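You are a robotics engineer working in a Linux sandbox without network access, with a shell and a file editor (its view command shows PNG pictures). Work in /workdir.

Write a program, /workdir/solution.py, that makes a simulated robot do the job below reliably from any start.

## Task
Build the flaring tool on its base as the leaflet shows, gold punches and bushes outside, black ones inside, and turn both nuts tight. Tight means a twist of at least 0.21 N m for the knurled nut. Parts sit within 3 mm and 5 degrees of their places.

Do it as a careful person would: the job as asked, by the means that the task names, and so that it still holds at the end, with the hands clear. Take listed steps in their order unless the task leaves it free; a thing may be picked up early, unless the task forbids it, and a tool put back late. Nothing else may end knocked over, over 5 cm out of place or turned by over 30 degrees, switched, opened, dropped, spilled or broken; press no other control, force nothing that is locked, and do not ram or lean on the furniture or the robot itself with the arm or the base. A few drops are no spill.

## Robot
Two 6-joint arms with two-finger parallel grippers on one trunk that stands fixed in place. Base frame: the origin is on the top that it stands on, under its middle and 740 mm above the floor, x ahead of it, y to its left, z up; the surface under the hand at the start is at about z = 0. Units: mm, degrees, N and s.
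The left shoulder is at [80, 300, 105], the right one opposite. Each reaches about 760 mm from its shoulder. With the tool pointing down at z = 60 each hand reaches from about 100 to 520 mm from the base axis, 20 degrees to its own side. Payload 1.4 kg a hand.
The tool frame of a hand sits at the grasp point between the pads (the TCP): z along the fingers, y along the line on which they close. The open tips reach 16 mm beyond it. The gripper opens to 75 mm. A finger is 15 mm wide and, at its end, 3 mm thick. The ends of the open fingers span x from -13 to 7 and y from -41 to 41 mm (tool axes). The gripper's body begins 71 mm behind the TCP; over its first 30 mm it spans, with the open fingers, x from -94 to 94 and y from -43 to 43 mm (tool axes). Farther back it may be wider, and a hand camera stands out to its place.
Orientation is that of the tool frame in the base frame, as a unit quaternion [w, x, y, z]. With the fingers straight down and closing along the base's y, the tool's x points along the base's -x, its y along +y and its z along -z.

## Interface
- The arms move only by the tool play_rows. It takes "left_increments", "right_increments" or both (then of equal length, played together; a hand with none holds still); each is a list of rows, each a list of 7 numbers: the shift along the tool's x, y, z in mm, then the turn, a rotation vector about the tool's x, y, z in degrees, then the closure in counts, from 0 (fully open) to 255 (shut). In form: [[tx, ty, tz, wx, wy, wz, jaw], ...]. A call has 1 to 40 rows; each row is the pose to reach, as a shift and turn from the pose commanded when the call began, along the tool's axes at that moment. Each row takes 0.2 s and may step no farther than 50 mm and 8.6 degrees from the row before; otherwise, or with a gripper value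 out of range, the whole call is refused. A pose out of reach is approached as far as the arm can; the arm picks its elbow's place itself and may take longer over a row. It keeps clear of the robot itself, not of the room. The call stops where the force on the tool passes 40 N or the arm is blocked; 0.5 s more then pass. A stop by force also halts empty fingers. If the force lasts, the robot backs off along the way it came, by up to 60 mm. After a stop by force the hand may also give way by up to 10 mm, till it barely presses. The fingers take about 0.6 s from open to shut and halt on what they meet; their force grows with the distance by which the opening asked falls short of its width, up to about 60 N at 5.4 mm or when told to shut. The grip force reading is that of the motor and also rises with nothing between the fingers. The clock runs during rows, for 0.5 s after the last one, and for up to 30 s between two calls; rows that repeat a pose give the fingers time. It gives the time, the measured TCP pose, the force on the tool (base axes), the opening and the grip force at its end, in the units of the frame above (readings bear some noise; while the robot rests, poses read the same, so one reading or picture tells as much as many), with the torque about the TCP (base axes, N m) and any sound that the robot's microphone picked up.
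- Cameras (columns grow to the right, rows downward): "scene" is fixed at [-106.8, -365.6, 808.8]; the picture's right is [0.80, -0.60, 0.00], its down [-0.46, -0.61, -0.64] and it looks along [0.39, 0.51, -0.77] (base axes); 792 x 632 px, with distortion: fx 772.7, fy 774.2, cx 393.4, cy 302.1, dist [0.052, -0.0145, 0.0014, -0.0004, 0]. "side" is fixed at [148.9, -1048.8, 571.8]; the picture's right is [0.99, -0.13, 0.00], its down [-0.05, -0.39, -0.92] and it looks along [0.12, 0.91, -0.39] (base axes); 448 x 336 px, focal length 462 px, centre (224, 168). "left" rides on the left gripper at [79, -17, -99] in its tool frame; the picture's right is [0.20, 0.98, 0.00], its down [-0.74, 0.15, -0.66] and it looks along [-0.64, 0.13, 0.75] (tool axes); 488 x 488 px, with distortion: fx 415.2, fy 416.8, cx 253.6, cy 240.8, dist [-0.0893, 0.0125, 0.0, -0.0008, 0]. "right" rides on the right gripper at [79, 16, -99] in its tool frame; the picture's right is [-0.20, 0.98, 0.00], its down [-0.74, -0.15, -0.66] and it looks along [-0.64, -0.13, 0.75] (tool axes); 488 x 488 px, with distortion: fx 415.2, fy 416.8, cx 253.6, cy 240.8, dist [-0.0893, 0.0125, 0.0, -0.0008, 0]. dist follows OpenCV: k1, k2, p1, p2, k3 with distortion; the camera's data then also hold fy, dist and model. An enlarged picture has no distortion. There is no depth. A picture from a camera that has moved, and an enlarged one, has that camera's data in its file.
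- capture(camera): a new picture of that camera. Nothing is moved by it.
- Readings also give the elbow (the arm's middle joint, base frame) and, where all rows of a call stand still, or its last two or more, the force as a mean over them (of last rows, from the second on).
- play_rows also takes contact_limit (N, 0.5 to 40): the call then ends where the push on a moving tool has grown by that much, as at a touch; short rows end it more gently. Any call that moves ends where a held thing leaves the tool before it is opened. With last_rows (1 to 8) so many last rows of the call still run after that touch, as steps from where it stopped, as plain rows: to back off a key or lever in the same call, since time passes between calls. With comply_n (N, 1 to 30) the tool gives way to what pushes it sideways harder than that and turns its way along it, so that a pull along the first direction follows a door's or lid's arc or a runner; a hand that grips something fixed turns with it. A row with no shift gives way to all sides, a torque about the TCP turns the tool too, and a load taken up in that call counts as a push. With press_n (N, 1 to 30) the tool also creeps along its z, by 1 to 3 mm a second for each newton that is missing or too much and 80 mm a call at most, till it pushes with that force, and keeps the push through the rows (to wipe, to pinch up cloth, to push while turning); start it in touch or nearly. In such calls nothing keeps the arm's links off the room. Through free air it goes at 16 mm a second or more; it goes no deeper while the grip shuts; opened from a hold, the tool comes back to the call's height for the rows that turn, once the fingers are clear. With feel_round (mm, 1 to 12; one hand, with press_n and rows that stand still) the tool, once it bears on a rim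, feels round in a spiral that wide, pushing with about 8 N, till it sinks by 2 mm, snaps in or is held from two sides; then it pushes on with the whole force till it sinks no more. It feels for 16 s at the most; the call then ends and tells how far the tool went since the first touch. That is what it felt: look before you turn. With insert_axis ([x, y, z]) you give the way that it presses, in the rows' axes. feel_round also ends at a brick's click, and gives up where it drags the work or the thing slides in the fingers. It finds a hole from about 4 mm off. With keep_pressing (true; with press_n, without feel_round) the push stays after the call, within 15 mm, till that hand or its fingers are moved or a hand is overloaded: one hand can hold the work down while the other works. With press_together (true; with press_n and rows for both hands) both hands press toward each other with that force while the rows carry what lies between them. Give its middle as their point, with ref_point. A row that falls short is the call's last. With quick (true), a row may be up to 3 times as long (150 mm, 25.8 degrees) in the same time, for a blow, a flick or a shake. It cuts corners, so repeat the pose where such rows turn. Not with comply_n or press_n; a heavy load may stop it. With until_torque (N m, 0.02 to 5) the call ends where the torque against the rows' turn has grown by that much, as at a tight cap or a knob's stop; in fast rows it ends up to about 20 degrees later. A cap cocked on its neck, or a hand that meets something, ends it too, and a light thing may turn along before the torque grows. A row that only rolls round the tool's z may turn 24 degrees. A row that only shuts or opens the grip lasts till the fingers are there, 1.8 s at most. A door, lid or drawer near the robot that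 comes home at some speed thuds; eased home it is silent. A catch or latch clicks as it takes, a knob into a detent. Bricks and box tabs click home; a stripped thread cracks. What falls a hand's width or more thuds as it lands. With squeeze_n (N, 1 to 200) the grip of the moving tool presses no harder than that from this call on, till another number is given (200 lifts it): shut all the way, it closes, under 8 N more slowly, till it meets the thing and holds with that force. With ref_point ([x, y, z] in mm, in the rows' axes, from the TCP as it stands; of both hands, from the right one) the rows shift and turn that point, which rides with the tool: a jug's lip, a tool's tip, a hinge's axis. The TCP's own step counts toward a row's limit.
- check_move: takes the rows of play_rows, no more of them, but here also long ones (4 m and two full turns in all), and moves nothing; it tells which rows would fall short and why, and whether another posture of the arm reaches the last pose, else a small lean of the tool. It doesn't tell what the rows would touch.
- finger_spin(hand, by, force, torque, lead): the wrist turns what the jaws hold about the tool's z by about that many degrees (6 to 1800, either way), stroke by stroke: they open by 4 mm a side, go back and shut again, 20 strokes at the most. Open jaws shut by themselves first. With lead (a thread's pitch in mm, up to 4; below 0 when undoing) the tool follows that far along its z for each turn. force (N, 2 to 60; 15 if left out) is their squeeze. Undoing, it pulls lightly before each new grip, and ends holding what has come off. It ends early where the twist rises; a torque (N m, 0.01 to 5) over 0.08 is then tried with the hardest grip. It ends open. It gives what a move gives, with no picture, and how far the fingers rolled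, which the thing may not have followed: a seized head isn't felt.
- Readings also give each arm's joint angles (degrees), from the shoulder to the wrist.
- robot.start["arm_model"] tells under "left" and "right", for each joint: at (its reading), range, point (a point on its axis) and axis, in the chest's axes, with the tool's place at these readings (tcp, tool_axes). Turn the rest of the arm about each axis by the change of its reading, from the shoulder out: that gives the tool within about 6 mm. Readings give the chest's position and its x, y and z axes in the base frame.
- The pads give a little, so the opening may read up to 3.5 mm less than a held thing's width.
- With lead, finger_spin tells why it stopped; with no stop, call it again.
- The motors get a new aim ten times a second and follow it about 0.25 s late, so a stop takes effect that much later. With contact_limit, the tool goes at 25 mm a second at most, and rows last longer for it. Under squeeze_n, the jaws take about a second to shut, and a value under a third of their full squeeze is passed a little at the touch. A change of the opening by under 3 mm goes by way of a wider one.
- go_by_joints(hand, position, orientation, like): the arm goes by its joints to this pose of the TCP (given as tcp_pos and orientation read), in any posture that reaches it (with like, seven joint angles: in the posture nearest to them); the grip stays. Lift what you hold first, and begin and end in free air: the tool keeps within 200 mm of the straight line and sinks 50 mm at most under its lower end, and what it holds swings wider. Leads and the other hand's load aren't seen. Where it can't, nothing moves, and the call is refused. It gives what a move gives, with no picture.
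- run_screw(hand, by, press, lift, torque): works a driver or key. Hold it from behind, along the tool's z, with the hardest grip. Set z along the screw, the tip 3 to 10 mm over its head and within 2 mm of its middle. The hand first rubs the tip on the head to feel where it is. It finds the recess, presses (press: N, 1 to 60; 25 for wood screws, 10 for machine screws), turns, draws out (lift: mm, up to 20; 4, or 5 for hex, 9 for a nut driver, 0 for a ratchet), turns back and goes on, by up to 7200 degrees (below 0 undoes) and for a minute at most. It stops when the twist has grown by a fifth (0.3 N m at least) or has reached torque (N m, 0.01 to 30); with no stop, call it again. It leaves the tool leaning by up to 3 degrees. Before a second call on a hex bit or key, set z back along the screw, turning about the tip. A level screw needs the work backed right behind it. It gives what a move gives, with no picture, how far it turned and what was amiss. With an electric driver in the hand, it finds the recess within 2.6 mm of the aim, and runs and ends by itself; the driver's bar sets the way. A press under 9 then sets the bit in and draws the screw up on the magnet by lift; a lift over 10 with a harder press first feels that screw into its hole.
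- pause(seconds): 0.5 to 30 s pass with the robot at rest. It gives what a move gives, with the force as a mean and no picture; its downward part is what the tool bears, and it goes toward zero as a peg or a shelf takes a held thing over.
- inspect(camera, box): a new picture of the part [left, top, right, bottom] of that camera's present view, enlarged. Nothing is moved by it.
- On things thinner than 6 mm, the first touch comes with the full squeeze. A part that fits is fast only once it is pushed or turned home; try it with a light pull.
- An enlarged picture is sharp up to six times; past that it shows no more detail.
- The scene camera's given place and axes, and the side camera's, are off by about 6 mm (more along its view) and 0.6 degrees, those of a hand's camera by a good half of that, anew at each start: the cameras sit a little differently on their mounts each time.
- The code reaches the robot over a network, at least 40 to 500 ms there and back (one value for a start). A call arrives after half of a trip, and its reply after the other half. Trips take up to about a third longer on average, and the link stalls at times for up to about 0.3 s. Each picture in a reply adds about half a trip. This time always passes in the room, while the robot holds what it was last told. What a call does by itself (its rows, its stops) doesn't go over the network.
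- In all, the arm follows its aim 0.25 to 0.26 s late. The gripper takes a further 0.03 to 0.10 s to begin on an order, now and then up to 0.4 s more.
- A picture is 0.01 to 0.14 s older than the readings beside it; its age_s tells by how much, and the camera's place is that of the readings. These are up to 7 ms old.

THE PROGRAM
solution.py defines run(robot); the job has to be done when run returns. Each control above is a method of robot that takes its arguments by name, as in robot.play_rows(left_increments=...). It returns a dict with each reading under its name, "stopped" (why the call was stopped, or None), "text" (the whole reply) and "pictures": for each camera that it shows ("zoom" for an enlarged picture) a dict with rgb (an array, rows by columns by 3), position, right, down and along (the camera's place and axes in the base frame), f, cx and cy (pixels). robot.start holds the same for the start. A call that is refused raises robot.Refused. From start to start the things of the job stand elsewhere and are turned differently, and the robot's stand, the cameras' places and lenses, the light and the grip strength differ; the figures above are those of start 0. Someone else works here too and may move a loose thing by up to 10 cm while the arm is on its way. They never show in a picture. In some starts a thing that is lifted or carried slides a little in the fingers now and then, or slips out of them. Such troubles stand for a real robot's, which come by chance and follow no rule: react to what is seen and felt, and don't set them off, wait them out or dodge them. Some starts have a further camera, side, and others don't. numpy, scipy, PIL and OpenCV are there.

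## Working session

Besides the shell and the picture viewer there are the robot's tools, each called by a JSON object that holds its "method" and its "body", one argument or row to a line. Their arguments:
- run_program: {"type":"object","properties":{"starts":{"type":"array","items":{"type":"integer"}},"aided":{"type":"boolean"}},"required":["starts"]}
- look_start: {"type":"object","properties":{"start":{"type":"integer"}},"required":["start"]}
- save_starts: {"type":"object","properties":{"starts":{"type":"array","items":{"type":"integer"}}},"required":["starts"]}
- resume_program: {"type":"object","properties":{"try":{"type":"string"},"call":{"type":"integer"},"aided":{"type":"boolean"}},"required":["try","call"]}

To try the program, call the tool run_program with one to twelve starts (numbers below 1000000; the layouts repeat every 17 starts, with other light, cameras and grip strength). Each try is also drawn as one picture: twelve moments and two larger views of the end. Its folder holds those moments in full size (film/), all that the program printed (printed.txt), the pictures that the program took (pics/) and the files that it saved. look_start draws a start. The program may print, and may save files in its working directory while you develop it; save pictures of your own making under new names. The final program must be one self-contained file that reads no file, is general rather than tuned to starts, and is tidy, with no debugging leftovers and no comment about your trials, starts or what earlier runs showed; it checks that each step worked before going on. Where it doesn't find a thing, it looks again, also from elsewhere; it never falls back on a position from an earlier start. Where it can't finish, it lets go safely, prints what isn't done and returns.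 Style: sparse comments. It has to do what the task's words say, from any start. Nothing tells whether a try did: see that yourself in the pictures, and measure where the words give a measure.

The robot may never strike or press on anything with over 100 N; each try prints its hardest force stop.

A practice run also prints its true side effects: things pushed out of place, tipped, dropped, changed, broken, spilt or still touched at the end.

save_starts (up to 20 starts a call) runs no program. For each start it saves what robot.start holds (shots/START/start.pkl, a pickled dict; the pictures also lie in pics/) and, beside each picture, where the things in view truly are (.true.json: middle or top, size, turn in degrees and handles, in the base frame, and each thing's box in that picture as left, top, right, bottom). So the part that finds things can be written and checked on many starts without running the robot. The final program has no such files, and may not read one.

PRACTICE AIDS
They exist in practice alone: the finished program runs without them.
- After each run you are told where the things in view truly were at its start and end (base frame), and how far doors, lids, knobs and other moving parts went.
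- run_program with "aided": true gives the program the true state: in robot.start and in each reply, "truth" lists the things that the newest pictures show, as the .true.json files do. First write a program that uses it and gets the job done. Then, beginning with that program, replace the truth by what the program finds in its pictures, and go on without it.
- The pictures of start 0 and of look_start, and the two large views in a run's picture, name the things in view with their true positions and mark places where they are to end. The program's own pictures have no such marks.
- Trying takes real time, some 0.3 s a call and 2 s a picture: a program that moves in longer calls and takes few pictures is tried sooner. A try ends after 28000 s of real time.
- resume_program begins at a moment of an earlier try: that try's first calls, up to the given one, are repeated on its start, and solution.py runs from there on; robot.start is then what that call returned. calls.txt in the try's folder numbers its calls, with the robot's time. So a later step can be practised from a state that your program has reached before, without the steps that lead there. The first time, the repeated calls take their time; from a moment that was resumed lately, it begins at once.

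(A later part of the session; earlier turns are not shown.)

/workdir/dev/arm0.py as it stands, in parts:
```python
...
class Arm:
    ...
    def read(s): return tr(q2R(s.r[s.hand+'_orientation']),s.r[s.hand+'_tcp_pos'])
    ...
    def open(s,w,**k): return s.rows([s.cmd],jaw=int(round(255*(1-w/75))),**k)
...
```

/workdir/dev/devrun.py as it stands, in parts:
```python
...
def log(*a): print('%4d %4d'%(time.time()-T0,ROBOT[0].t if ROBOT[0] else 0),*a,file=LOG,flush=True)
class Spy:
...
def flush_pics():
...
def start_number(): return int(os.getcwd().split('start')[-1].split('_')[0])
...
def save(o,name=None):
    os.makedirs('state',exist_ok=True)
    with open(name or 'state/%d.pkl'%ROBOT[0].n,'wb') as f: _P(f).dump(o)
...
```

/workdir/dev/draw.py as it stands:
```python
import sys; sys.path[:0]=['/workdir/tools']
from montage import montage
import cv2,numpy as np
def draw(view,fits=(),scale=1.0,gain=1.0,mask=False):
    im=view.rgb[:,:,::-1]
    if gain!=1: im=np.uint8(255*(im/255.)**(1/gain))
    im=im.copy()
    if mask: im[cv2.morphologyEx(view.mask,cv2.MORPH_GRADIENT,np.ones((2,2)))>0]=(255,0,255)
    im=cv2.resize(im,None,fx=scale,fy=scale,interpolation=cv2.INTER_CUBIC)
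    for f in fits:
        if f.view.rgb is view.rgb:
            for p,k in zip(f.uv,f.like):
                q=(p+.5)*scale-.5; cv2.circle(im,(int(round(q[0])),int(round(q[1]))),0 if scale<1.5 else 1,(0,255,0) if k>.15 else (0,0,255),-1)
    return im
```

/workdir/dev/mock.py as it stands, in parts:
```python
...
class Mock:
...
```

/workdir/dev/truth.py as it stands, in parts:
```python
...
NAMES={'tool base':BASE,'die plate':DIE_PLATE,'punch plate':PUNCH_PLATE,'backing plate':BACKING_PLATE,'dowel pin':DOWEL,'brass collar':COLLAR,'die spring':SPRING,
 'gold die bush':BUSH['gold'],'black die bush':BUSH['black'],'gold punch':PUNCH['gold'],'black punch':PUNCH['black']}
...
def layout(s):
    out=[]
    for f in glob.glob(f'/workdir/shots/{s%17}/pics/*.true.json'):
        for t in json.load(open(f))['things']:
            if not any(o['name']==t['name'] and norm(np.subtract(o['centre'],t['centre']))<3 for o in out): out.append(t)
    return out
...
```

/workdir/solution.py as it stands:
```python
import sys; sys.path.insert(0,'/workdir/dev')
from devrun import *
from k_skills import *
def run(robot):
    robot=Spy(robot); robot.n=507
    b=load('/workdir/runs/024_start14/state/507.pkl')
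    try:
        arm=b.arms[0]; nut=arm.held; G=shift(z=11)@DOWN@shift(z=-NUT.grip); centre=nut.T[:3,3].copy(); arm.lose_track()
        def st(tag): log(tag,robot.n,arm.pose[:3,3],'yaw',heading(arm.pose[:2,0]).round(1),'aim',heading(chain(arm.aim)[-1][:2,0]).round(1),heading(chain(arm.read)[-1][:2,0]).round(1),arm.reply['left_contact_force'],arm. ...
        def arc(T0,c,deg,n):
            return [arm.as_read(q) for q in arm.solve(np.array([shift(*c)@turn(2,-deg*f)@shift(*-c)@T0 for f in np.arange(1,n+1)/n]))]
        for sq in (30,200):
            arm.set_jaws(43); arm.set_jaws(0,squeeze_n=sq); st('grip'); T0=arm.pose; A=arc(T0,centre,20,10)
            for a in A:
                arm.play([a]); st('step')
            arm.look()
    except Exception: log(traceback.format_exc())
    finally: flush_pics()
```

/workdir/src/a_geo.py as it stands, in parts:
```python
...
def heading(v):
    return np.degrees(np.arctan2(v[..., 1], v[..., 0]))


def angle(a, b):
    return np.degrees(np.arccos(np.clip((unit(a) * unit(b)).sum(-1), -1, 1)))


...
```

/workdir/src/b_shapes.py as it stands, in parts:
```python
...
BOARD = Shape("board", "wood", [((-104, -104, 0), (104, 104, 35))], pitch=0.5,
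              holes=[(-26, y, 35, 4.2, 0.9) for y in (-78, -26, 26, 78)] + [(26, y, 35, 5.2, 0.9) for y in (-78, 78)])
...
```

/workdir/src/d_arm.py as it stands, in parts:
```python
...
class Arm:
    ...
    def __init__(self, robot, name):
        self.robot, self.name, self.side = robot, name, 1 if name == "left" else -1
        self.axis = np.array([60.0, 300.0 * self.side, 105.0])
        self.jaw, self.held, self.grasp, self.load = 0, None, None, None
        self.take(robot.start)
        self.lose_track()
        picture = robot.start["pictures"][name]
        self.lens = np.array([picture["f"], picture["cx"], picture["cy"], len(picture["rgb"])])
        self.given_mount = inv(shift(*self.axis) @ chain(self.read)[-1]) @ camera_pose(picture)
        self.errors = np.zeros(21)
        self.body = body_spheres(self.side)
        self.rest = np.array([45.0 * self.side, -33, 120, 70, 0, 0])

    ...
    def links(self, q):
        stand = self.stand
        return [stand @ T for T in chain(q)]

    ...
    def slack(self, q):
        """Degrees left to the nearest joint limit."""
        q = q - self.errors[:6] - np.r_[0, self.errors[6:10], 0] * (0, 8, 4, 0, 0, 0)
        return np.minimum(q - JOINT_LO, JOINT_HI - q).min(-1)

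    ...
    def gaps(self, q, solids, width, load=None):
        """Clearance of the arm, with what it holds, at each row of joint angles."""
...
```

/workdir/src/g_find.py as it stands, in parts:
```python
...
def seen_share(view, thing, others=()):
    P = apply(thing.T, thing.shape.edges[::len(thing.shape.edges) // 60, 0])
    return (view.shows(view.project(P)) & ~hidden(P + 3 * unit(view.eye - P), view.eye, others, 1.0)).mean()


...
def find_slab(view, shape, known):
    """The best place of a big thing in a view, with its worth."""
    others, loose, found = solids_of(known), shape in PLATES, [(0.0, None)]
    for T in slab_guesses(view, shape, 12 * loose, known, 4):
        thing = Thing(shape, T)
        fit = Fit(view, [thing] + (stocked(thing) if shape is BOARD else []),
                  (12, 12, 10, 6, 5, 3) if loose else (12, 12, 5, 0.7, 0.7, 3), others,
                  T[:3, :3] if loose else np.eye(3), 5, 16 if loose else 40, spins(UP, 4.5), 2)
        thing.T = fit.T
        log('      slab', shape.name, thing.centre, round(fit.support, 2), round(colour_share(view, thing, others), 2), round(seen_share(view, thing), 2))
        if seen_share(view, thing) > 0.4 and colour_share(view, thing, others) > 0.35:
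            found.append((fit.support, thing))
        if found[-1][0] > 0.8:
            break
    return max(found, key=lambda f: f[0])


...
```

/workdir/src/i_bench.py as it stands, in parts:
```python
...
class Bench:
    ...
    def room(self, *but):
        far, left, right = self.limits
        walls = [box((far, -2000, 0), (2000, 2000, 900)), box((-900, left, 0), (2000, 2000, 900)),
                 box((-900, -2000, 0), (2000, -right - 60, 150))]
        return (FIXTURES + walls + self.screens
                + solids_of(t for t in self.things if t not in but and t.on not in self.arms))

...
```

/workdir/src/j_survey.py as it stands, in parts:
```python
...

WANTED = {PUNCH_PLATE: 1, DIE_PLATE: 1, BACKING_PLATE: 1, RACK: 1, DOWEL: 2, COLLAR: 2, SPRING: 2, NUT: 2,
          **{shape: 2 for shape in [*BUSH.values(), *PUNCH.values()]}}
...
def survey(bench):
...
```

```bash
cd /workdir; cat src/k_skills.py dev/devrun.py dev/t_find.py dev/mock.py dev/truth.py
```

```text
from j_survey import *


# ---------------------------------------------------------------- picking and placing

class Seat:
    """A part's place on the base. At each gate (a height of its underside) it meets something that it must pass."""

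    def __init__(self, shape, x, z, gates, drops=(0,)):
        self.shape, self.T, self.gates, self.drops = shape, shift(x, 0, z), np.array(gates) - z, drops
        self.thing = None


def assembly_steps():
    def pair(shape, x, *rest):
        return [Seat(shape, s * x, *rest) for s in (-1, 1)]

    def four(shapes, *rest):
        return pair(shapes["black"], INNER, *rest) + pair(shapes["gold"], OUTER, *rest)

    posts = (POST_TOP, 99)
    return [pair(DOWEL, PIN, 6, [22]), [Seat(DIE_PLATE, 0, 22, [46], (0, 4, 8))], four(BUSH, 23, [36], (0, 3, 6)),
            pair(COLLAR, POST, 22, posts, (0, 8, 20)), pair(SPRING, POST, 32, posts, (0, 10)),
            [Seat(PUNCH_PLATE, 0, 70, posts)], four(PUNCH, 54, [84, 72], (0, 3, 6, 10)),
            [Seat(BACKING_PLATE, 0, 94, posts)], pair(NUT, POST, POST_TOP, [POST_TOP])]


PICK_RISE, HOVER = 45, 10
DITHERS = [(0, 0), (0, 0), (1.5, 0), (-1.5, 0), (0, 1.2), (0, -1.2), (3, 0), (-3, 0)]
PITCH = np.array([0.0, 1.0, 0.0])


def pick_site(bench, arm, thing, G):
    return Site(arm, thing.shape, G, thing.T, PICK_RISE, bench.room(thing), 12,
                screens=[s for s in bench.room(thing) if s.distance(thing.centre) < 70])


def seat_site(bench, arm, thing, seat, G):
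    return Site(arm, seat.shape, G, bench.base.T @ seat.T, seat.gates[0] + HOVER, bench.room(thing), 8, seat.drops,
                bench.base.solids()[1:])


def plan_direct(bench, thing, seat):
    G, cost = holds(thing.shape)
    best = None
    for arm in bench.arms:
        pair = best_pair(pick_site(bench, arm, thing, G), seat_site(bench, arm, thing, seat, G), cost,
                         best[0] if best else np.inf)
        best = (pair[0], arm, pair[2], pair[3]) if pair else best
    return best


def see_held(bench, arm):
    """Measures how the part sits between the fingers."""
    thing = arm.held
    thing.T = arm.pose @ arm.grasp
    view = arm.look_at(thing)
    thing.T, view.mask = view.tool @ arm.grasp, 0 * view.mask
    for spread, search, most in (((1.5, 0.3, 0.8, 0.7, 2, 0.7), 5, 3), ((6, 0.4, 4, 1, 8, 1), 18, 30)):
        fit = Fit(view, [thing], spread, arm.hand_solids(view.tool) + bench.room(), view.tool[:3, :3], 1.5, search,
                  spins(PITCH, most, 3))
        if fit.support > 0.5:
            thing.T, arm.grasp = fit.T, inv(view.tool) @ fit.T
            break
    arm.load = np.c_[apply(arm.grasp, thing.shape.spheres[:, :3]), thing.shape.spheres[:, 3]]


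def pick(bench, arm, thing, stop):
    name, tool = thing.shape.name, stop.tool
    bench.park(bench.other(arm))
    arm.jaw = jaw_counts(stop.width)
    bench.go(arm, arm.solve(shift(z=stop.rise) @ tool), hold=3)
    lying = thing.shape.round and abs(thing.T[2, 2]) < 0.94
    spread = (5, 5, 0.7, 0.7, 0.7, 4) if thing.shape.round else (1.5, 1.5, 1.5, 0.4, 0.4, 0.6)
    for search, height in ((12 if thing.shape.round else 5, 22), (4, 1)):
        fit = Fit(arm.look_at(thing, search + 8), [thing], spread, bench.room(thing), search=search,
                  tries=spins(UP, 8 * lying, 4))
        if fit.support < 0.45:
            raise Trouble("the %s is not where it was" % name)
        thing.T, tool = fit.T, fit.move @ tool
        if arm.slide(shift(z=height) @ tool, 14 if height > 1 else 5, **({} if height > 1 else {"contact_limit": 16})):
            raise Trouble("the fingers met something beside the %s" % name)
    arm.settle(tool, 0.7, 4)
    before = arm.pose
    arm.set_jaws(0)
    arm.play([arm.aim] * 2)
    log('  grip', arm.width, twist(inv(tool) @ before), twist(inv(tool) @ arm.pose))
    if abs(arm.width - thing.shape.width + 1.5) > 3.5:
        raise Trouble("the jaws did not close on the %s" % name)
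    slip = inv(arm.pose) @ tool
    arm.held, arm.grasp, thing.on = thing, shift(slip[0, 3], 0, slip[2, 3]) @ inv(stop.tool) @ stop.part, arm
    if arm.slide(shift(z=stop.rise) @ arm.pose, 10):
        raise Trouble("the %s did not come up" % name)
    see_held(bench, arm)


def see_base(bench, arm, search=0.0, but=None):
    """How the base seems moved, seen from where the arm is."""
    group = [t for t in bench.group(bench.base) if t is not but]
    others = bench.room(*group) + (arm.held.solids() if arm.held else [])
    return Fit(arm.look(), group, (3, 3, 1, 0.3, 0.3, 1), others, reach=3, search=search, keep=2)


def insert(bench, arm, seat, stop, dither):
    """Lowers the held part through its gates; tells whether it got home."""
    def tool(height):
        return move @ shift(z=height) @ stop.part @ inv(arm.grasp)

    def miss(height):
        return (arm.pose @ arm.grasp)[:3, 3] - (tool(height) @ arm.grasp)[:3, 3]

    see_held(bench, arm)
    move = see_base(bench, arm, 6).move
    if arm.slide(tool(seat.gates[0] + 3), 4):
        return False
    arm.held.T = arm.pose @ arm.grasp
    across = unit(arm.pose[:2, 1])
    move = shift(*(dither[0] * across[::-1] * (1, -1) + dither[1] * across)) @ see_base(bench, arm).move
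    for gate in seat.gates:
        arm.slide(tool(gate + 3), 4, contact_limit=16)
        arm.settle(tool(gate + 2), 0.5, 4)
        log('  at gate', gate, miss(gate + 2))
        if seat.shape is NUT:
            return True
        goal = max(gate - 7, stop.drop)
        arm.slide(tool(goal), 2.5, contact_limit=16)
        log('  probe', miss(goal), arm.reply[arm.name + '_contact_force'])
        if miss(goal)[2] > 3.5:
            return False
    for wiggle in ((0, 0), (0.8, 0), (-0.8, 0.8), (0, -0.8)):
        arm.slide(shift(*wiggle) @ tool(stop.drop - 1), 5, contact_limit=14)
        log('  home', miss(stop.drop), arm.reply[arm.name + '_contact_force'])
        if miss(stop.drop)[2] < 2.5:
            return True
        arm.slide(shift(z=2) @ arm.pose, 3)
    return False


def place(bench, arm, seat):
    thing = arm.held
    stop = seat_site(bench, arm, thing, seat, arm.grasp[None]).best(0)
    if stop is None:
        raise Trouble("no way to set down the %s" % thing.shape.name)
    log('  place', stop.cost, stop.drop, arm.solve(stop.tool))
    hover = shift(z=stop.rise) @ stop.part
    bench.go(arm, arm.solve(hover @ inv(arm.grasp)), hold=3)
    for dither in DITHERS:
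        if insert(bench, arm, seat, stop, dither):
            break
        arm.slide(shift(z=hover[2, 3] - (arm.pose @ arm.grasp)[2, 3]) @ arm.pose, 6)
    else:
        raise Trouble("the %s does not go in" % thing.shape.name)
    if seat.shape is NUT:
        return
    arm.set_jaws(stop.width)
    thing.T, thing.on, arm.held, arm.load, seat.thing = bench.base.T @ seat.T, bench.base, None, None, thing
    arm.slide(shift(z=max(30, stop.rise - stop.drop)) @ arm.pose, 12)
    base = see_base(bench, arm, but=thing)
    Fit(base.view, [Thing(thing.shape, base.move @ thing.T)], (0.3, 0.3, 8, 0.5, 0.5, 0.5),
        [s.moved(base.move) for s in solids_of(base.things)], reach=2, search=12)
"""dev only: logging of fits and moves, truth seeding"""
import sys,os,time,traceback; sys.path[:0]=['/workdir/dev','/workdir/src']
from truth import *
import c_vision
from draw import draw
np.set_printoptions(linewidth=200,suppress=True,precision=1)
LOG=open('log.txt','a'); T0=time.time(); N=[0]; ROBOT=[None]
def log(*a): print('%4d %4d'%(time.time()-T0,ROBOT[0].t if ROBOT[0] else 0),*a,file=LOG,flush=True)
class Spy:
    def __init__(s,r): s.r=r; s.start=r.start; s.Refused=r.Refused; s.t=0; s.n=int(os.environ.get('N0',0)); ROBOT[0]=s; s.views=[]
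    def __getattr__(s,k):
        f=getattr(s.r,k)
        def g(**kw):
            o=f(**kw); s.n+=1; s.t=o.get('time_s',s.t)
            if o.get('stopped'): log('   STOP',k,s.n,o['stopped'])
            if k=='finger_spin' or 'sound' in o.get('text','').lower() or any(w in o.get('text','') for w in('click','thud','crack','slid','left the','out of reach','short')): log('   TEXT',s.n,' | '.join(l for l in o['text'].split('\n') if not l.startswith(('left_','right_','chest','time_s')))[:400],o.get('left_joint angles'),o.get('right_joint angles'))
            return o
        return g
PEND=[]
def flush_pics():
    views=[]
    for f in PEND:
        if not any(f.view.rgb is v.rgb for v in views): views.append(f.view)
    for v in views:
        os.makedirs('fits',exist_ok=True); n=getattr(v,'number',0)
        cv2.imwrite('fits/%04d.jpg'%n,draw(v,PEND,1.5 if v.size[0]<600 else 1,mask=False),[1,85])
        d={k:x for k,x in vars(v).items() if k not in('tone','fields','shades','arm','rgb','mask')}
        with open('fits/%04d.pkl'%n,'wb') as o: _P(o).dump((d,cv2.imencode('.png',v.rgb)[1],[f.args for f in PEND if f.view.rgb is v.rgb]))
    PEND.clear()
def load_fits(f):
    d,png,args=load(f); v=c_vision.View.__new__(c_vision.View); vars(v).update(d); v.rgb=cv2.imdecode(png,1)
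    v.tone=cv2.GaussianBlur(16*np.sqrt(v.rgb.astype(np.float32)+8),(0,0),0.7); v.mask=cv2.imdecode(args[0][0],0); return v,[a[1:] for a in args]
_init=c_vision.Fit.__init__; _vinit=c_vision.View.__init__
def vinit(s,*a,**k):
    flush_pics(); _vinit(s,*a,**k); s.number=ROBOT[0].n if ROBOT[0] else 0
def init(s,view,things,*a,**k):
    if not QUIET[0]: s.args=(cv2.imencode('.png',view.mask)[1],[Thing(t.shape,t.T) for t in things],a,k)
    _init(s,view,things,*a,**k)
    if not QUIET[0]:
        PEND.append(s)
        log('   fit#%d %-13s sup %.2f sc %.2f n %d'%(getattr(view,'number',0),getattr(things[0].shape,'name','tips'),s.support,s.score,s.count),s.x,np.sqrt(np.diag(s.covariance))[:3].round(2))
QUIET=[False]
c_vision.Fit.__init__=init; c_vision.View.__init__=vinit
def start_number(): return int(os.getcwd().split('start')[-1].split('_')[0])
import builtins; builtins.log=log
def seed(bench):
    from b_shapes import BOARD,BASE,RACK,Thing,BOARD_STOCK
    L=layout(start_number()); B=board_pose(L)
    bench.board=Thing(BOARD,B); bench.base=Thing(BASE,base_pose(L)); bench.things=[bench.board,bench.base]
    bench.things+=[Thing(sh,B@shift(x,y,z),bench.board) for sh,x,y,z in BOARD_STOCK]
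    for t in L:
        sh=NAMES[t['name']]
        if sh in (DOWEL,DIE_PLATE,PUNCH_PLATE,BACKING_PLATE): bench.things.append(Thing(sh,flat(*t['centre'],t['yaw'])@shift(z=-sh.hi[2]/2)))
        if sh is BACKING_PLATE:
            for s in (-1,1):
                T=flat(*t['centre'][:2],0,t['yaw'])@shift(y=90*s)
                if T[0,3]<t['centre'][0]: bench.things.append(Thing(RACK,T@turn(2,90)))
    bench.walls=[box((600,-400,0),(900,500,300)),box((-300,max(B[1,3]+340,500),0),(900,1200,900))]
import b_shapes
SHAPES={s.name:s for s in list(vars(b_shapes).values())+list(b_shapes.BUSH.values())+list(b_shapes.PUNCH.values()) if isinstance(s,b_shapes.Shape)}
class _P(pickle.Pickler):
    def persistent_id(s,o):
        if isinstance(o,b_shapes.Shape): return o.name
        if isinstance(o,Spy): return 'robot'
class _U(pickle.Unpickler):
    def persistent_load(s,k): return ROBOT[0] if k=='robot' else SHAPES[k]
def save(o,name=None):
    os.makedirs('state',exist_ok=True)
    with open(name or 'state/%d.pkl'%ROBOT[0].n,'wb') as f: _P(f).dump(o)
def load(f): return _U(open(f,'rb')).load()
import sys,time,builtins; sys.path[:0]=['/workdir/dev','/workdir/src']
from truth import *
from draw import *
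from i_bench import *
np.set_printoptions(linewidth=200,suppress=True,precision=0)
V_=len(sys.argv)>1 and sys.argv[1]=='v'
builtins.log=print if V_ else lambda *a:0
D=pickle.load(open('/tmp/views.pkl','rb')); ims=[]
for s,(V,B,A,sol) in D.items():
    if len(sys.argv)>2 and str(s) not in sys.argv[2:]: continue
    lay=layout(s); t0=time.time()
    for v in V: v.tone=View({'f':1,'cx':0,'cy':0,'rgb':v.rgb},v.T).tone
    S=V[:10]
    for v in S: v.paint([x.corners() for x in sol+[Solid(x.T,x.half+8,x.rounded) for x in FIXTURES]],v.mask)
    x,y=grid(np.arange(120,520,8),np.arange(-330,500,8)); uv=S[0].project(np.stack([x,y,0*x],1)); u,w=uv[S[0].shows(uv)].astype(int).T
    for v in S: v.white=np.median(S[0].rgb[w,u],0)
    print('start',s); things=[]
    def rep(t):
        tr=[np.array(x['centre']) for x in lay if NAMES.get(x['name']) is t.shape]
        return '%s%s'%(t.shape.name,min((t.centre-c for c in tr),key=norm) if tr else t.centre)+('t%d/%d'%(angle(t.T[:3,2],UP),heading(t.T[:3,2])) if t.shape in PLATES+PINS else '')
    for shape in (LEAFLET,BOARD,BASE):
        w,t=find_slab(S[0],shape,things)
        if w>.55: things+=[t]+(stocked(t) if shape is BOARD else [])
        else: print('  MISSING',shape.name)
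    print('  ',[rep(t) for t in things if not t.shape.round],round(time.time()-t0,1))
    g=[Thing(BOARD,board_pose(lay)),Thing(BASE,base_pose(lay))]; g+=stocked(g[0])
    f=Fit(S[0],g,(10,10,10,.8,.8,.8),reach=4,search=25,tries=spins(UP,1.5))
    for v in S: v.T=inv(f.move)@v.T
    things=g+[Thing(t.shape,inv(f.move)@t.T) for t in things if t.shape is LEAFLET]; n=len(things)
    for shape in (PUNCH_PLATE,DIE_PLATE,BACKING_PLATE,RACK):
        w,t=find_slab(S[0],shape,things)
        if w>.55: things+=[t]
        else: print('  MISSING',shape.name)
    print('  ',round(f.support,2),[rep(t) for t in things[n:]],round(time.time()-t0,1)); n=len(things)
    c=sorted([x for v in S[1:] for x in find_pins(v,[DOWEL,*PUNCH.values()],things)],key=lambda x:-x[0]); things+=[t for w,t in c]
    print('  ',['%.2f '%w+rep(t) for w,t in c],round(time.time()-t0,1))
    im=S[0].rgb[:,:,::-1].copy()
    for t in things:
        for p in visible_edges(S[0],[t],[],3)[1]: im[int(p[1]+.5),int(p[0]+.5)]=(0,255,0)
    ims.append(im)
montage(ims,'/tmp/m.jpg',3,0.66)
from truth import *
import copy
class Mock:
    class Refused(Exception): pass
    def __init__(s,n):
        s.start=pickle.load(open(f'/workdir/shots/{n%17}/start.pkl','rb')); s.r={k:v for k,v in s.start.items() if k!='pictures'}
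        s.arms={h:Arm(s,h) for h in ('left','right')}; s.T={h:a.pose for h,a in s.arms.items()}; s.calls=0; s.r['text']=''; s.r['stopped']=None
    def play_rows(s,left_increments=None,right_increments=None,**k):
        s.r=dict(s.r); s.calls+=1
        for h,rows in (('left',left_increments),('right',right_increments)):
            if rows:
                assert len(rows)<=40
                T=[np.eye(4)]+[from_twist(r[:6]) for r in rows]
                for a,b in zip(T,T[1:]):
                    d=twist(inv(a)@b); assert norm(d[:3])<50 and norm(d[3:])<8.6,d
                s.T[h]=s.T[h]@T[-1]; x,y,z,w=Rotation.from_matrix(s.T[h][:3,:3]).as_quat()
                s.r[h+'_tcp_pos']=list(s.T[h][:3,3]); s.r[h+'_orientation']=[w,x,y,z]; s.r[h+'_width']=75*(1-rows[-1][6]/255)
                s.r['time_s']+=0.2*len(rows)+0.7
        return s.r
    def capture(s,camera):
        p=dict(s.start['pictures'][camera])
        if camera in s.T:
            C=s.T[camera]@s.arms[camera].given_mount; p.update(right=C[:3,0],down=C[:3,1],along=C[:3,2],position=C[:3,3])
        return {'pictures':{camera:p}}
    def inspect(s,camera,box): return {'pictures':{'zoom':s.capture(camera)['pictures'][camera]}}
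import sys; sys.path.insert(0,'/workdir/src')
from e_paths import *
NAMES={'tool base':BASE,'die plate':DIE_PLATE,'punch plate':PUNCH_PLATE,'backing plate':BACKING_PLATE,'dowel pin':DOWEL,'brass collar':COLLAR,'die spring':SPRING,
 'gold die bush':BUSH['gold'],'black die bush':BUSH['black'],'gold punch':PUNCH['gold'],'black punch':PUNCH['black']}
import json,glob,pickle
def layout(s):
    out=[]
    for f in glob.glob(f'/workdir/shots/{s%17}/pics/*.true.json'):
        for t in json.load(open(f))['things']:
            if not any(o['name']==t['name'] and norm(np.subtract(o['centre'],t['centre']))<3 for o in out): out.append(t)
    return out
def board_pose(L):
    b=[t for t in L if 'bush' in t['name']]; yaw=b[0]['yaw']+90
    g=[t for t in b if 'gold' in t['name']]; k=[t for t in b if 'black' in t['name']]
    R=turn(2,yaw); loc=apply(inv(R),[t['centre'] for t in b]); x=loc[:,0].mean()+78
    if len(g)==2: y=max(apply(inv(R),[t['centre'] for t in g])[:,1])-78
    elif len(k)==2: y=min(apply(inv(R),[t['centre'] for t in k])[:,1])+78
    else: y=loc[:,1].mean()
    return R@shift(x,y,0)
def base_pose(L):
    t=[t for t in L if t['name']=='tool base'][0]; return flat(*t['centre'][:2],0,t['yaw'])
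```

```bash
cd /workdir; python dev/t_find.py v 1 3 2>&1 | grep -v ' pin ' | head -80
```

```text
start 1
      slab leaflet [ 645. -132.  134.] 0.91 0.96 1.0
      slab board [382. 139.  17.] 0.89 0.84 1.0
      slab base [ 454. -102.   58.] 0.81 0.87 1.0
   ['leaflet[ 645. -132.  134.]', 'board[382. 139.  17.]', 'base[-13.   9.  -0.]'] 3.4
      slab punch plate [ 152. -423.   21.] 0.31 0.71 0.39
      slab punch plate [ 144. -473.   19.] 0.2 0.43 0.66
      slab punch plate [ 199. -473.   21.] 0.27 0.28 0.74
      slab punch plate [ 134. -514.   18.] 0.21 0.33 0.77
  MISSING punch plate
      slab die plate [ 409. -423.   23.] 0.28 0.89 1.0
      slab die plate [ 696. -331.   21.] 0.08 0.92 1.0
      slab die plate [ 383. -494.   20.] 0.28 0.95 1.0
      slab die plate [ 390. -477.   16.] 0.15 0.93 1.0
  MISSING die plate
      slab backing plate [ 397. -461.   16.] 0.85 0.87 1.0
      slab rack [ 308. -432.   11.] 0.72 0.69 0.62
      slab rack [ 348. -435.   13.] 0.31 0.59 0.85
      slab rack [ 314. -433.    9.] 0.83 0.69 0.62
   0.88 ['backing plate[  4.   6. -10.]t2/174', 'rack[ 314. -433.    9.]'] 14.4
   ['1.31 black punch[ 1.  0. -0.]t82/0', '1.26 gold punch[ 1.  0. -0.]t83/72', '1.18 gold punch[ 1. -2. -0.]t83/60', '1.12 dowel[1. 0. 0.]t0/-26', '1.06 dowel[1. 0. 0.]t0/0'] 17.2
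start 3
      slab leaflet [611. 134. 132.] 0.92 1.0 1.0
      slab board [348. 431.  14.] 0.91 0.78 1.0
      slab base [439. 159.  55.] 0.85 0.9 1.0
   ['leaflet[611. 134. 132.]', 'board[348. 431.  14.]', 'base[ 3.  4. -3.]'] 2.9
      slab punch plate [177.  68.  16.] 0.93 0.9 1.0
      slab die plate [ 457. -232.   19.] 0.27 0.8 1.0
      slab die plate [646. -69.  19.] 0.13 0.85 1.0
      slab die plate [ 462. -156.   19.] 0.19 0.88 1.0
      slab die plate [ 462. -208.   17.] 0.18 0.93 1.0
  MISSING die plate
      slab backing plate [ 463. -184.   17.] 0.83 0.87 1.0
      slab rack [ 374. -177.    9.] 0.78 0.69 1.0
      slab rack [ 362. -163.   12.] 0.32 0.75 1.0
      slab rack [ 374. -177.    8.] 0.8 0.69 1.0
   0.89 ['punch plate[-1. -3.  9.]t2/63', 'backing plate[ 4.  2. -9.]t1/-140', 'rack[ 374. -177.    8.]'] 7.8
   ['1.31 gold punch[ 0. -0. -0.]t82/176', '1.31 dowel[1. 0. 0.]t0/18', '1.29 black punch[ 0. -0. -0.]t82/-129', '1.28 black punch[ 1.  1. -0.]t83/105', '1.24 dowel[1. 1. 0.]t0/-2', '1.20 dowel[1. 0. 0.]t0/12', '1.17 gold punch[-0. -1. -0.]t83/119'] 11.8
```

```bash
cd /workdir; sed -i 's/WANTED = {PUNCH_PLATE: 1, DIE_PLATE: 1, BACKING_PLATE: 1,/WANTED = {PUNCH_PLATE: 1, BACKING_PLATE: 1, DIE_PLATE: 1,/' src/j_survey.py
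sed -i 's/(PUNCH_PLATE,DIE_PLATE,BACKING_PLATE,RACK)/(PUNCH_PLATE,BACKING_PLATE,DIE_PLATE,RACK)/' dev/t_find.py
sed -i 's/slab_guesses(view, shape, 12 \* loose, known, 4)/slab_guesses(view, shape, 12 * loose, known, 6)/' src/g_find.py
sed -i 's/self.rest = np.array(\[45.0 \* self.side, -33, 120, 70, 0, 0\])/self.rest = np.array([42.0 * self.side, -35, 115, 76, 0, 0])/' src/d_arm.py
python dev/t_find.py 2>&1 | head -80
python - <<'E'
import sys; sys.path[:0]=['/workdir/dev','/workdir/src']
from mock import *
from i_bench import *
b=Bench(Mock(0))
for a in b.arms:
  for r in [a.rest,(45*a.side,-33,120,70,0,0),(50*a.side,-35,110,80,0,0),(35*a.side,-35,115,76,0,0)]:
    r=np.array(r,float); print(r,a.gaps(r[None],b.room(),75),a.links(r)[-1][:3,3].round(),a.slack(r))
E
```

```text
start 1
   ['leaflet[ 645. -132.  134.]', 'board[382. 139.  17.]', 'base[-13.   9.  -0.]'] 2.2
  MISSING punch plate
   0.88 ['backing plate[  4.   6. -10.]t2/174', 'die plate[-3. -5. 12.]t1/43', 'rack[ 314. -433.    9.]'] 10.1
   ['1.31 black punch[ 1.  0. -0.]t82/0', '1.26 gold punch[ 1.  0. -0.]t83/72', '1.18 gold punch[ 1. -2. -0.]t83/60', '1.12 dowel[1. 0. 0.]t0/-26', '1.06 dowel[1. 0. 0.]t0/0'] 12.5
start 13
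   ['leaflet[670. -84. 143.]', 'board[409. 186.  25.]', 'base[15.  6.  3.]'] 2.5
   0.9 ['punch plate[-3.  1.  8.]t1/1', 'backing plate[ 5. -5. -9.]t1/150', 'die plate[-2.  1.  5.]t3/138', 'rack[ 473. -464.   11.]'] 5.8
   ['1.34 dowel[ 0. -0.  0.]t0/140', '1.34 dowel[ 0. -0.  0.]t0/141', '1.30 black punch[ 0. -1. -0.]t82/27', '1.27 black punch[ 0. -1. -0.]t83/27', '1.27 black punch[ 0. -1. -0.]t82/26', '1.26 black punch[-0. -1. -0.]t83/-4', '1.24 black punch[ 0. -1. -0.]t82/26', '1.22 gold punch[ 0. -0. -0.]t82/-168', '1.19 gold punch[-0. -0. -0.]t83/-125', '1.08 dowel[ 0. -0.  0.]t0/167'] 11.3
start 14
   ['leaflet[648.  68. 138.]', 'board[382. 259.  26.]', 'base[  2. -12.   4.]'] 2.4
  MISSING die plate
   0.95 ['punch plate[ 5.  1. -8.]t2/-151', 'backing plate[ 6.  0. -8.]t2/-169', 'rack[ 418. -325.   13.]'] 7.5
   ['1.42 dowel[ 1. -1.  0.]t0/97', '1.42 dowel[ 1. -1.  0.]t0/1', '1.35 black punch[-1. -3. -0.]t82/-111', '1.34 gold punch[ 0. -3. -0.]t82/-73', '1.27 gold punch[ 1. -2. -0.]t82/-12', '1.16 dowel[ 1. -2.  0.]t0/103'] 10.1
start 15
   ['leaflet[607. 161. 139.]', 'board[238. 319.  22.]', 'base[1. 5. 0.]'] 2.1
   0.92 ['punch plate[-1. -4.  8.]t2/120', 'backing plate[ 4.  2. -6.]t1/-161', 'die plate[-0. -3.  9.]t0/100', 'rack[ 436. -184.    9.]'] 7.2
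   ['1.46 black punch[-0. -1. -0.]t83/120', '1.37 dowel[-0. -0. -0.]t0/-14', '1.31 dowel[ 0. -0. -0.]t0/-27', '1.27 gold punch[-0. -1. -0.]t83/-43', '1.21 gold punch[-2. -1. -0.]t82/146', '1.13 dowel[-0. -0. -0.]t0/-70'] 10.2
start 3
   ['leaflet[611. 134. 132.]', 'board[348. 431.  14.]', 'base[ 3.  4. -3.]'] 2.5
   0.89 ['punch plate[-1. -3.  9.]t2/63', 'backing plate[ 4.  2. -9.]t1/-140', 'die plate[-1. -1.  9.]t2/-23', 'rack[ 374. -177.    8.]'] 6.5
   ['1.31 gold punch[ 0. -0. -0.]t82/176', '1.31 dowel[1. 0. 0.]t0/18', '1.29 black punch[ 0. -0. -0.]t82/-129', '1.28 black punch[ 1.  1. -0.]t83/105', '1.24 dowel[1. 1. 0.]t0/-2', '1.20 dowel[1. 0. 0.]t0/12', '1.17 gold punch[-0. -1. -0.]t83/119'] 9.1
start 4
   ['leaflet[658. -98. 135.]', 'board[321. 126.  15.]', 'base[ 2. -9. -2.]'] 2.1
   0.9 ['punch plate[-0.  1.  0.]t2/-51', 'backing plate[ 3. -2. -8.]t3/135', 'die plate[-2.  3.  3.]t3/130', 'rack[ 329. -372.    9.]'] 4.8
   ['1.35 dowel[ 0. -0.  0.]t0/93', '1.34 black punch[ 1. -1. -0.]t82/-48', '1.33 black punch[ 1. -1. -0.]t83/-48', '1.32 black punch[ 1. -1. -0.]t82/-48', '1.30 black punch[ 0. -1. -0.]t82/-48', '1.26 gold punch[-0. -0. -0.]t82/-103', '1.25 gold punch[-0. -0. -0.]t82/-102', '1.24 black punch[ 1. -3. -0.]t83/-32', '1.20 gold punch[ 1. -1. -0.]t82/90', '1.12 dowel[ 1. -2.  0.]t0/53', '1.04 dowel[ 1. -2.  0.]t0/50'] 10.6
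start 9
   ['leaflet[620. 160. 139.]', 'board[353. 431.  21.]', 'base[9. 2. 3.]'] 2.0
  MISSING punch plate
  MISSING die plate
  MISSING rack
   0.93 ['backing plate[-227.  212.  -12.]t5/20'] 6.2
   ['1.45 gold punch[-0. -0.  0.]t82/-134', '1.43 black punch[ 0.  0. -0.]t83/29', '1.43 gold punch[-0. -0.  0.]t82/-134', '1.34 black punch[ 0.  0. -0.]t0/-85', '1.33 gold punch[ 1. -1. -0.]t82/-56', '1.32 gold punch[ 1. -1. -0.]t82/-56'] 9.7
[ 42. -35. 115.  76.   0.   0.] [12.] [177. 405. 186.] 10.5
[ 45. -33. 120.  70.   0.   0.] [3.96580303] [181. 421. 161.] 16.5
[ 50. -35. 110.  80.   0.   0.] [11.46572284] [157. 416. 206.] 6.5
[ 35. -35. 115.  76.   0.   0.] [12.] [189. 390. 186.] 10.5
[-42. -35. 115.  76.   0.   0.] [12.] [ 177. -405.  186.] 10.5
[-45. -33. 120.  70.   0.   0.] [12.] [ 181. -421.  161.] 16.5
[-50. -35. 110.  80.   0.   0.] [12.] [ 157. -416.  206.] 6.5
[-35. -35. 115.  76.   0.   0.] [12.] [ 189. -390.  186.] 10.5
```

```bash
cd /workdir; python dev/t_find.py v 9 2>&1 | grep -v ' pin ' | head -40; python - <<'E'
import sys; sys.path[:0]=['/workdir/dev','/workdir/src']
from truth import *
for t in layout(9):
    if 'plate' in t['name']: print(t['name'],t['centre'],t['yaw'])
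E
```

```text
start 9
      slab leaflet [621. 276. 132.] 0.41 0.9 0.87
      slab leaflet [642. 185. 129.] 0.58 0.99 0.75
      slab leaflet [611. 364. 144.] 0.43 0.83 1.0
      slab leaflet [620. 160. 139.] 0.89 0.99 0.72
      slab board [353. 431.  21.] 0.94 0.77 1.0
      slab base [396. 211.  61.] 0.87 0.88 1.0
   ['leaflet[620. 160. 139.]', 'board[353. 431.  21.]', 'base[9. 2. 3.]'] 2.0
      slab punch plate [ 222. -239.   17.] 0.54 0.83 0.34
      slab punch plate [ 273. -273.   22.] 0.23 0.48 0.59
      slab punch plate [ 298. -291.   18.] 0.26 0.37 0.7
  MISSING punch plate
      slab backing plate [231.  27.  14.] 0.83 0.75 0.63
      slab die plate [ 462. -219.   20.] 0.38 0.8 0.66
      slab die plate [ 461. -254.   21.] 0.23 0.54 0.93
      slab die plate [ 362. -388.   16.] 0.07 0.9 0.77
      slab die plate [ 335. -394.   19.] 0.12 1.0 0.61
      slab die plate [ 398. -395.   18.] 0.06 0.97 0.62
      slab die plate [ 466. -211.   16.] 0.31 0.79 0.64
  MISSING die plate
      slab rack [ 348. -221.    9.] 0.22 0.32 0.46
      slab rack [ 345. -206.   10.] 0.2 0.36 0.39
      slab rack [ 393. -173.   14.] 0.51 0.57 0.33
      slab rack [ 343. -183.    6.] 0.56 0.59 0.23
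      slab rack [ 367. -216.    8.] 0.18 0.32 0.48
      slab rack [ 378. -223.    8.] 0.17 0.32 0.51
  MISSING rack
   0.93 ['backing plate[-227.  212.  -12.]t5/20'] 6.2
   ['1.45 gold punch[-0. -0.  0.]t82/-134', '1.43 black punch[ 0.  0. -0.]t83/29', '1.43 gold punch[-0. -0.  0.]t82/-134', '1.34 black punch[ 0.  0. -0.]t0/-85', '1.33 gold punch[ 1. -1. -0.]t82/-56', '1.32 gold punch[ 1. -1. -0.]t82/-56'] 9.7
die plate [240.0, 70.0, 7.0] -97.0
punch plate [230.0, -228.0, 16.0] 134.0
backing plate [458.0, -185.0, 26.0] -90.0
```

View /tmp/m.jpg

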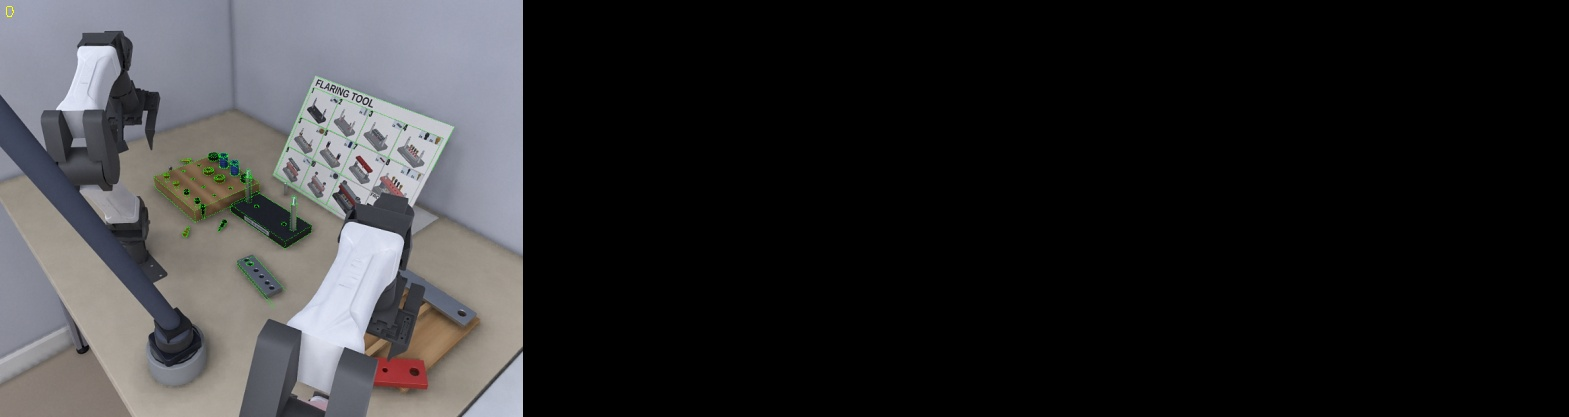

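```bash
cd /workdir; python - <<'E'
import re
p='src/g_find.py'; s=open(p).read()
s=s.replace("if seen_share(view, thing) > 0.4 and colour_share","if seen_share(view, thing) > (0.72 if loose else 0.4) and colour_share")
open(p,'w').write(s)
E
cat > dev/sol_survey.py <<'E'
import sys; sys.path[:0]=['/workdir/dev','/workdir/src']
from devrun import *
from k_skills import *
def report(bench):
    lay=layout(start_number())
    for t in bench.things:
        tr=[np.array(x['centre']) for x in lay if NAMES.get(x['name']) is t.shape]
        if t.on is None or t.shape is BOARD: log('THING',t.shape.name,t.centre,min((t.centre-c for c in tr),key=norm) if tr else '', 'tilt %d/%d'%(angle(t.T[:3,2],UP),heading(t.T[:3,2])))
    log('limits',bench.limits)
def run(robot):
    robot=Spy(robot); bench=Bench(robot)
    try: survey(bench)
    except Exception as e: log(traceback.format_exc()); print('FAIL',e)
    report(bench); flush_pics(); save(bench,'bench.pkl'); log('calls',robot.n)
E
cp dev/sol_survey.py solution.py; df -h /workdir | tail -1; du -sh runs
```

```text
/dev/vda        252G  2.6G   79G   4% /
785M	runs
```

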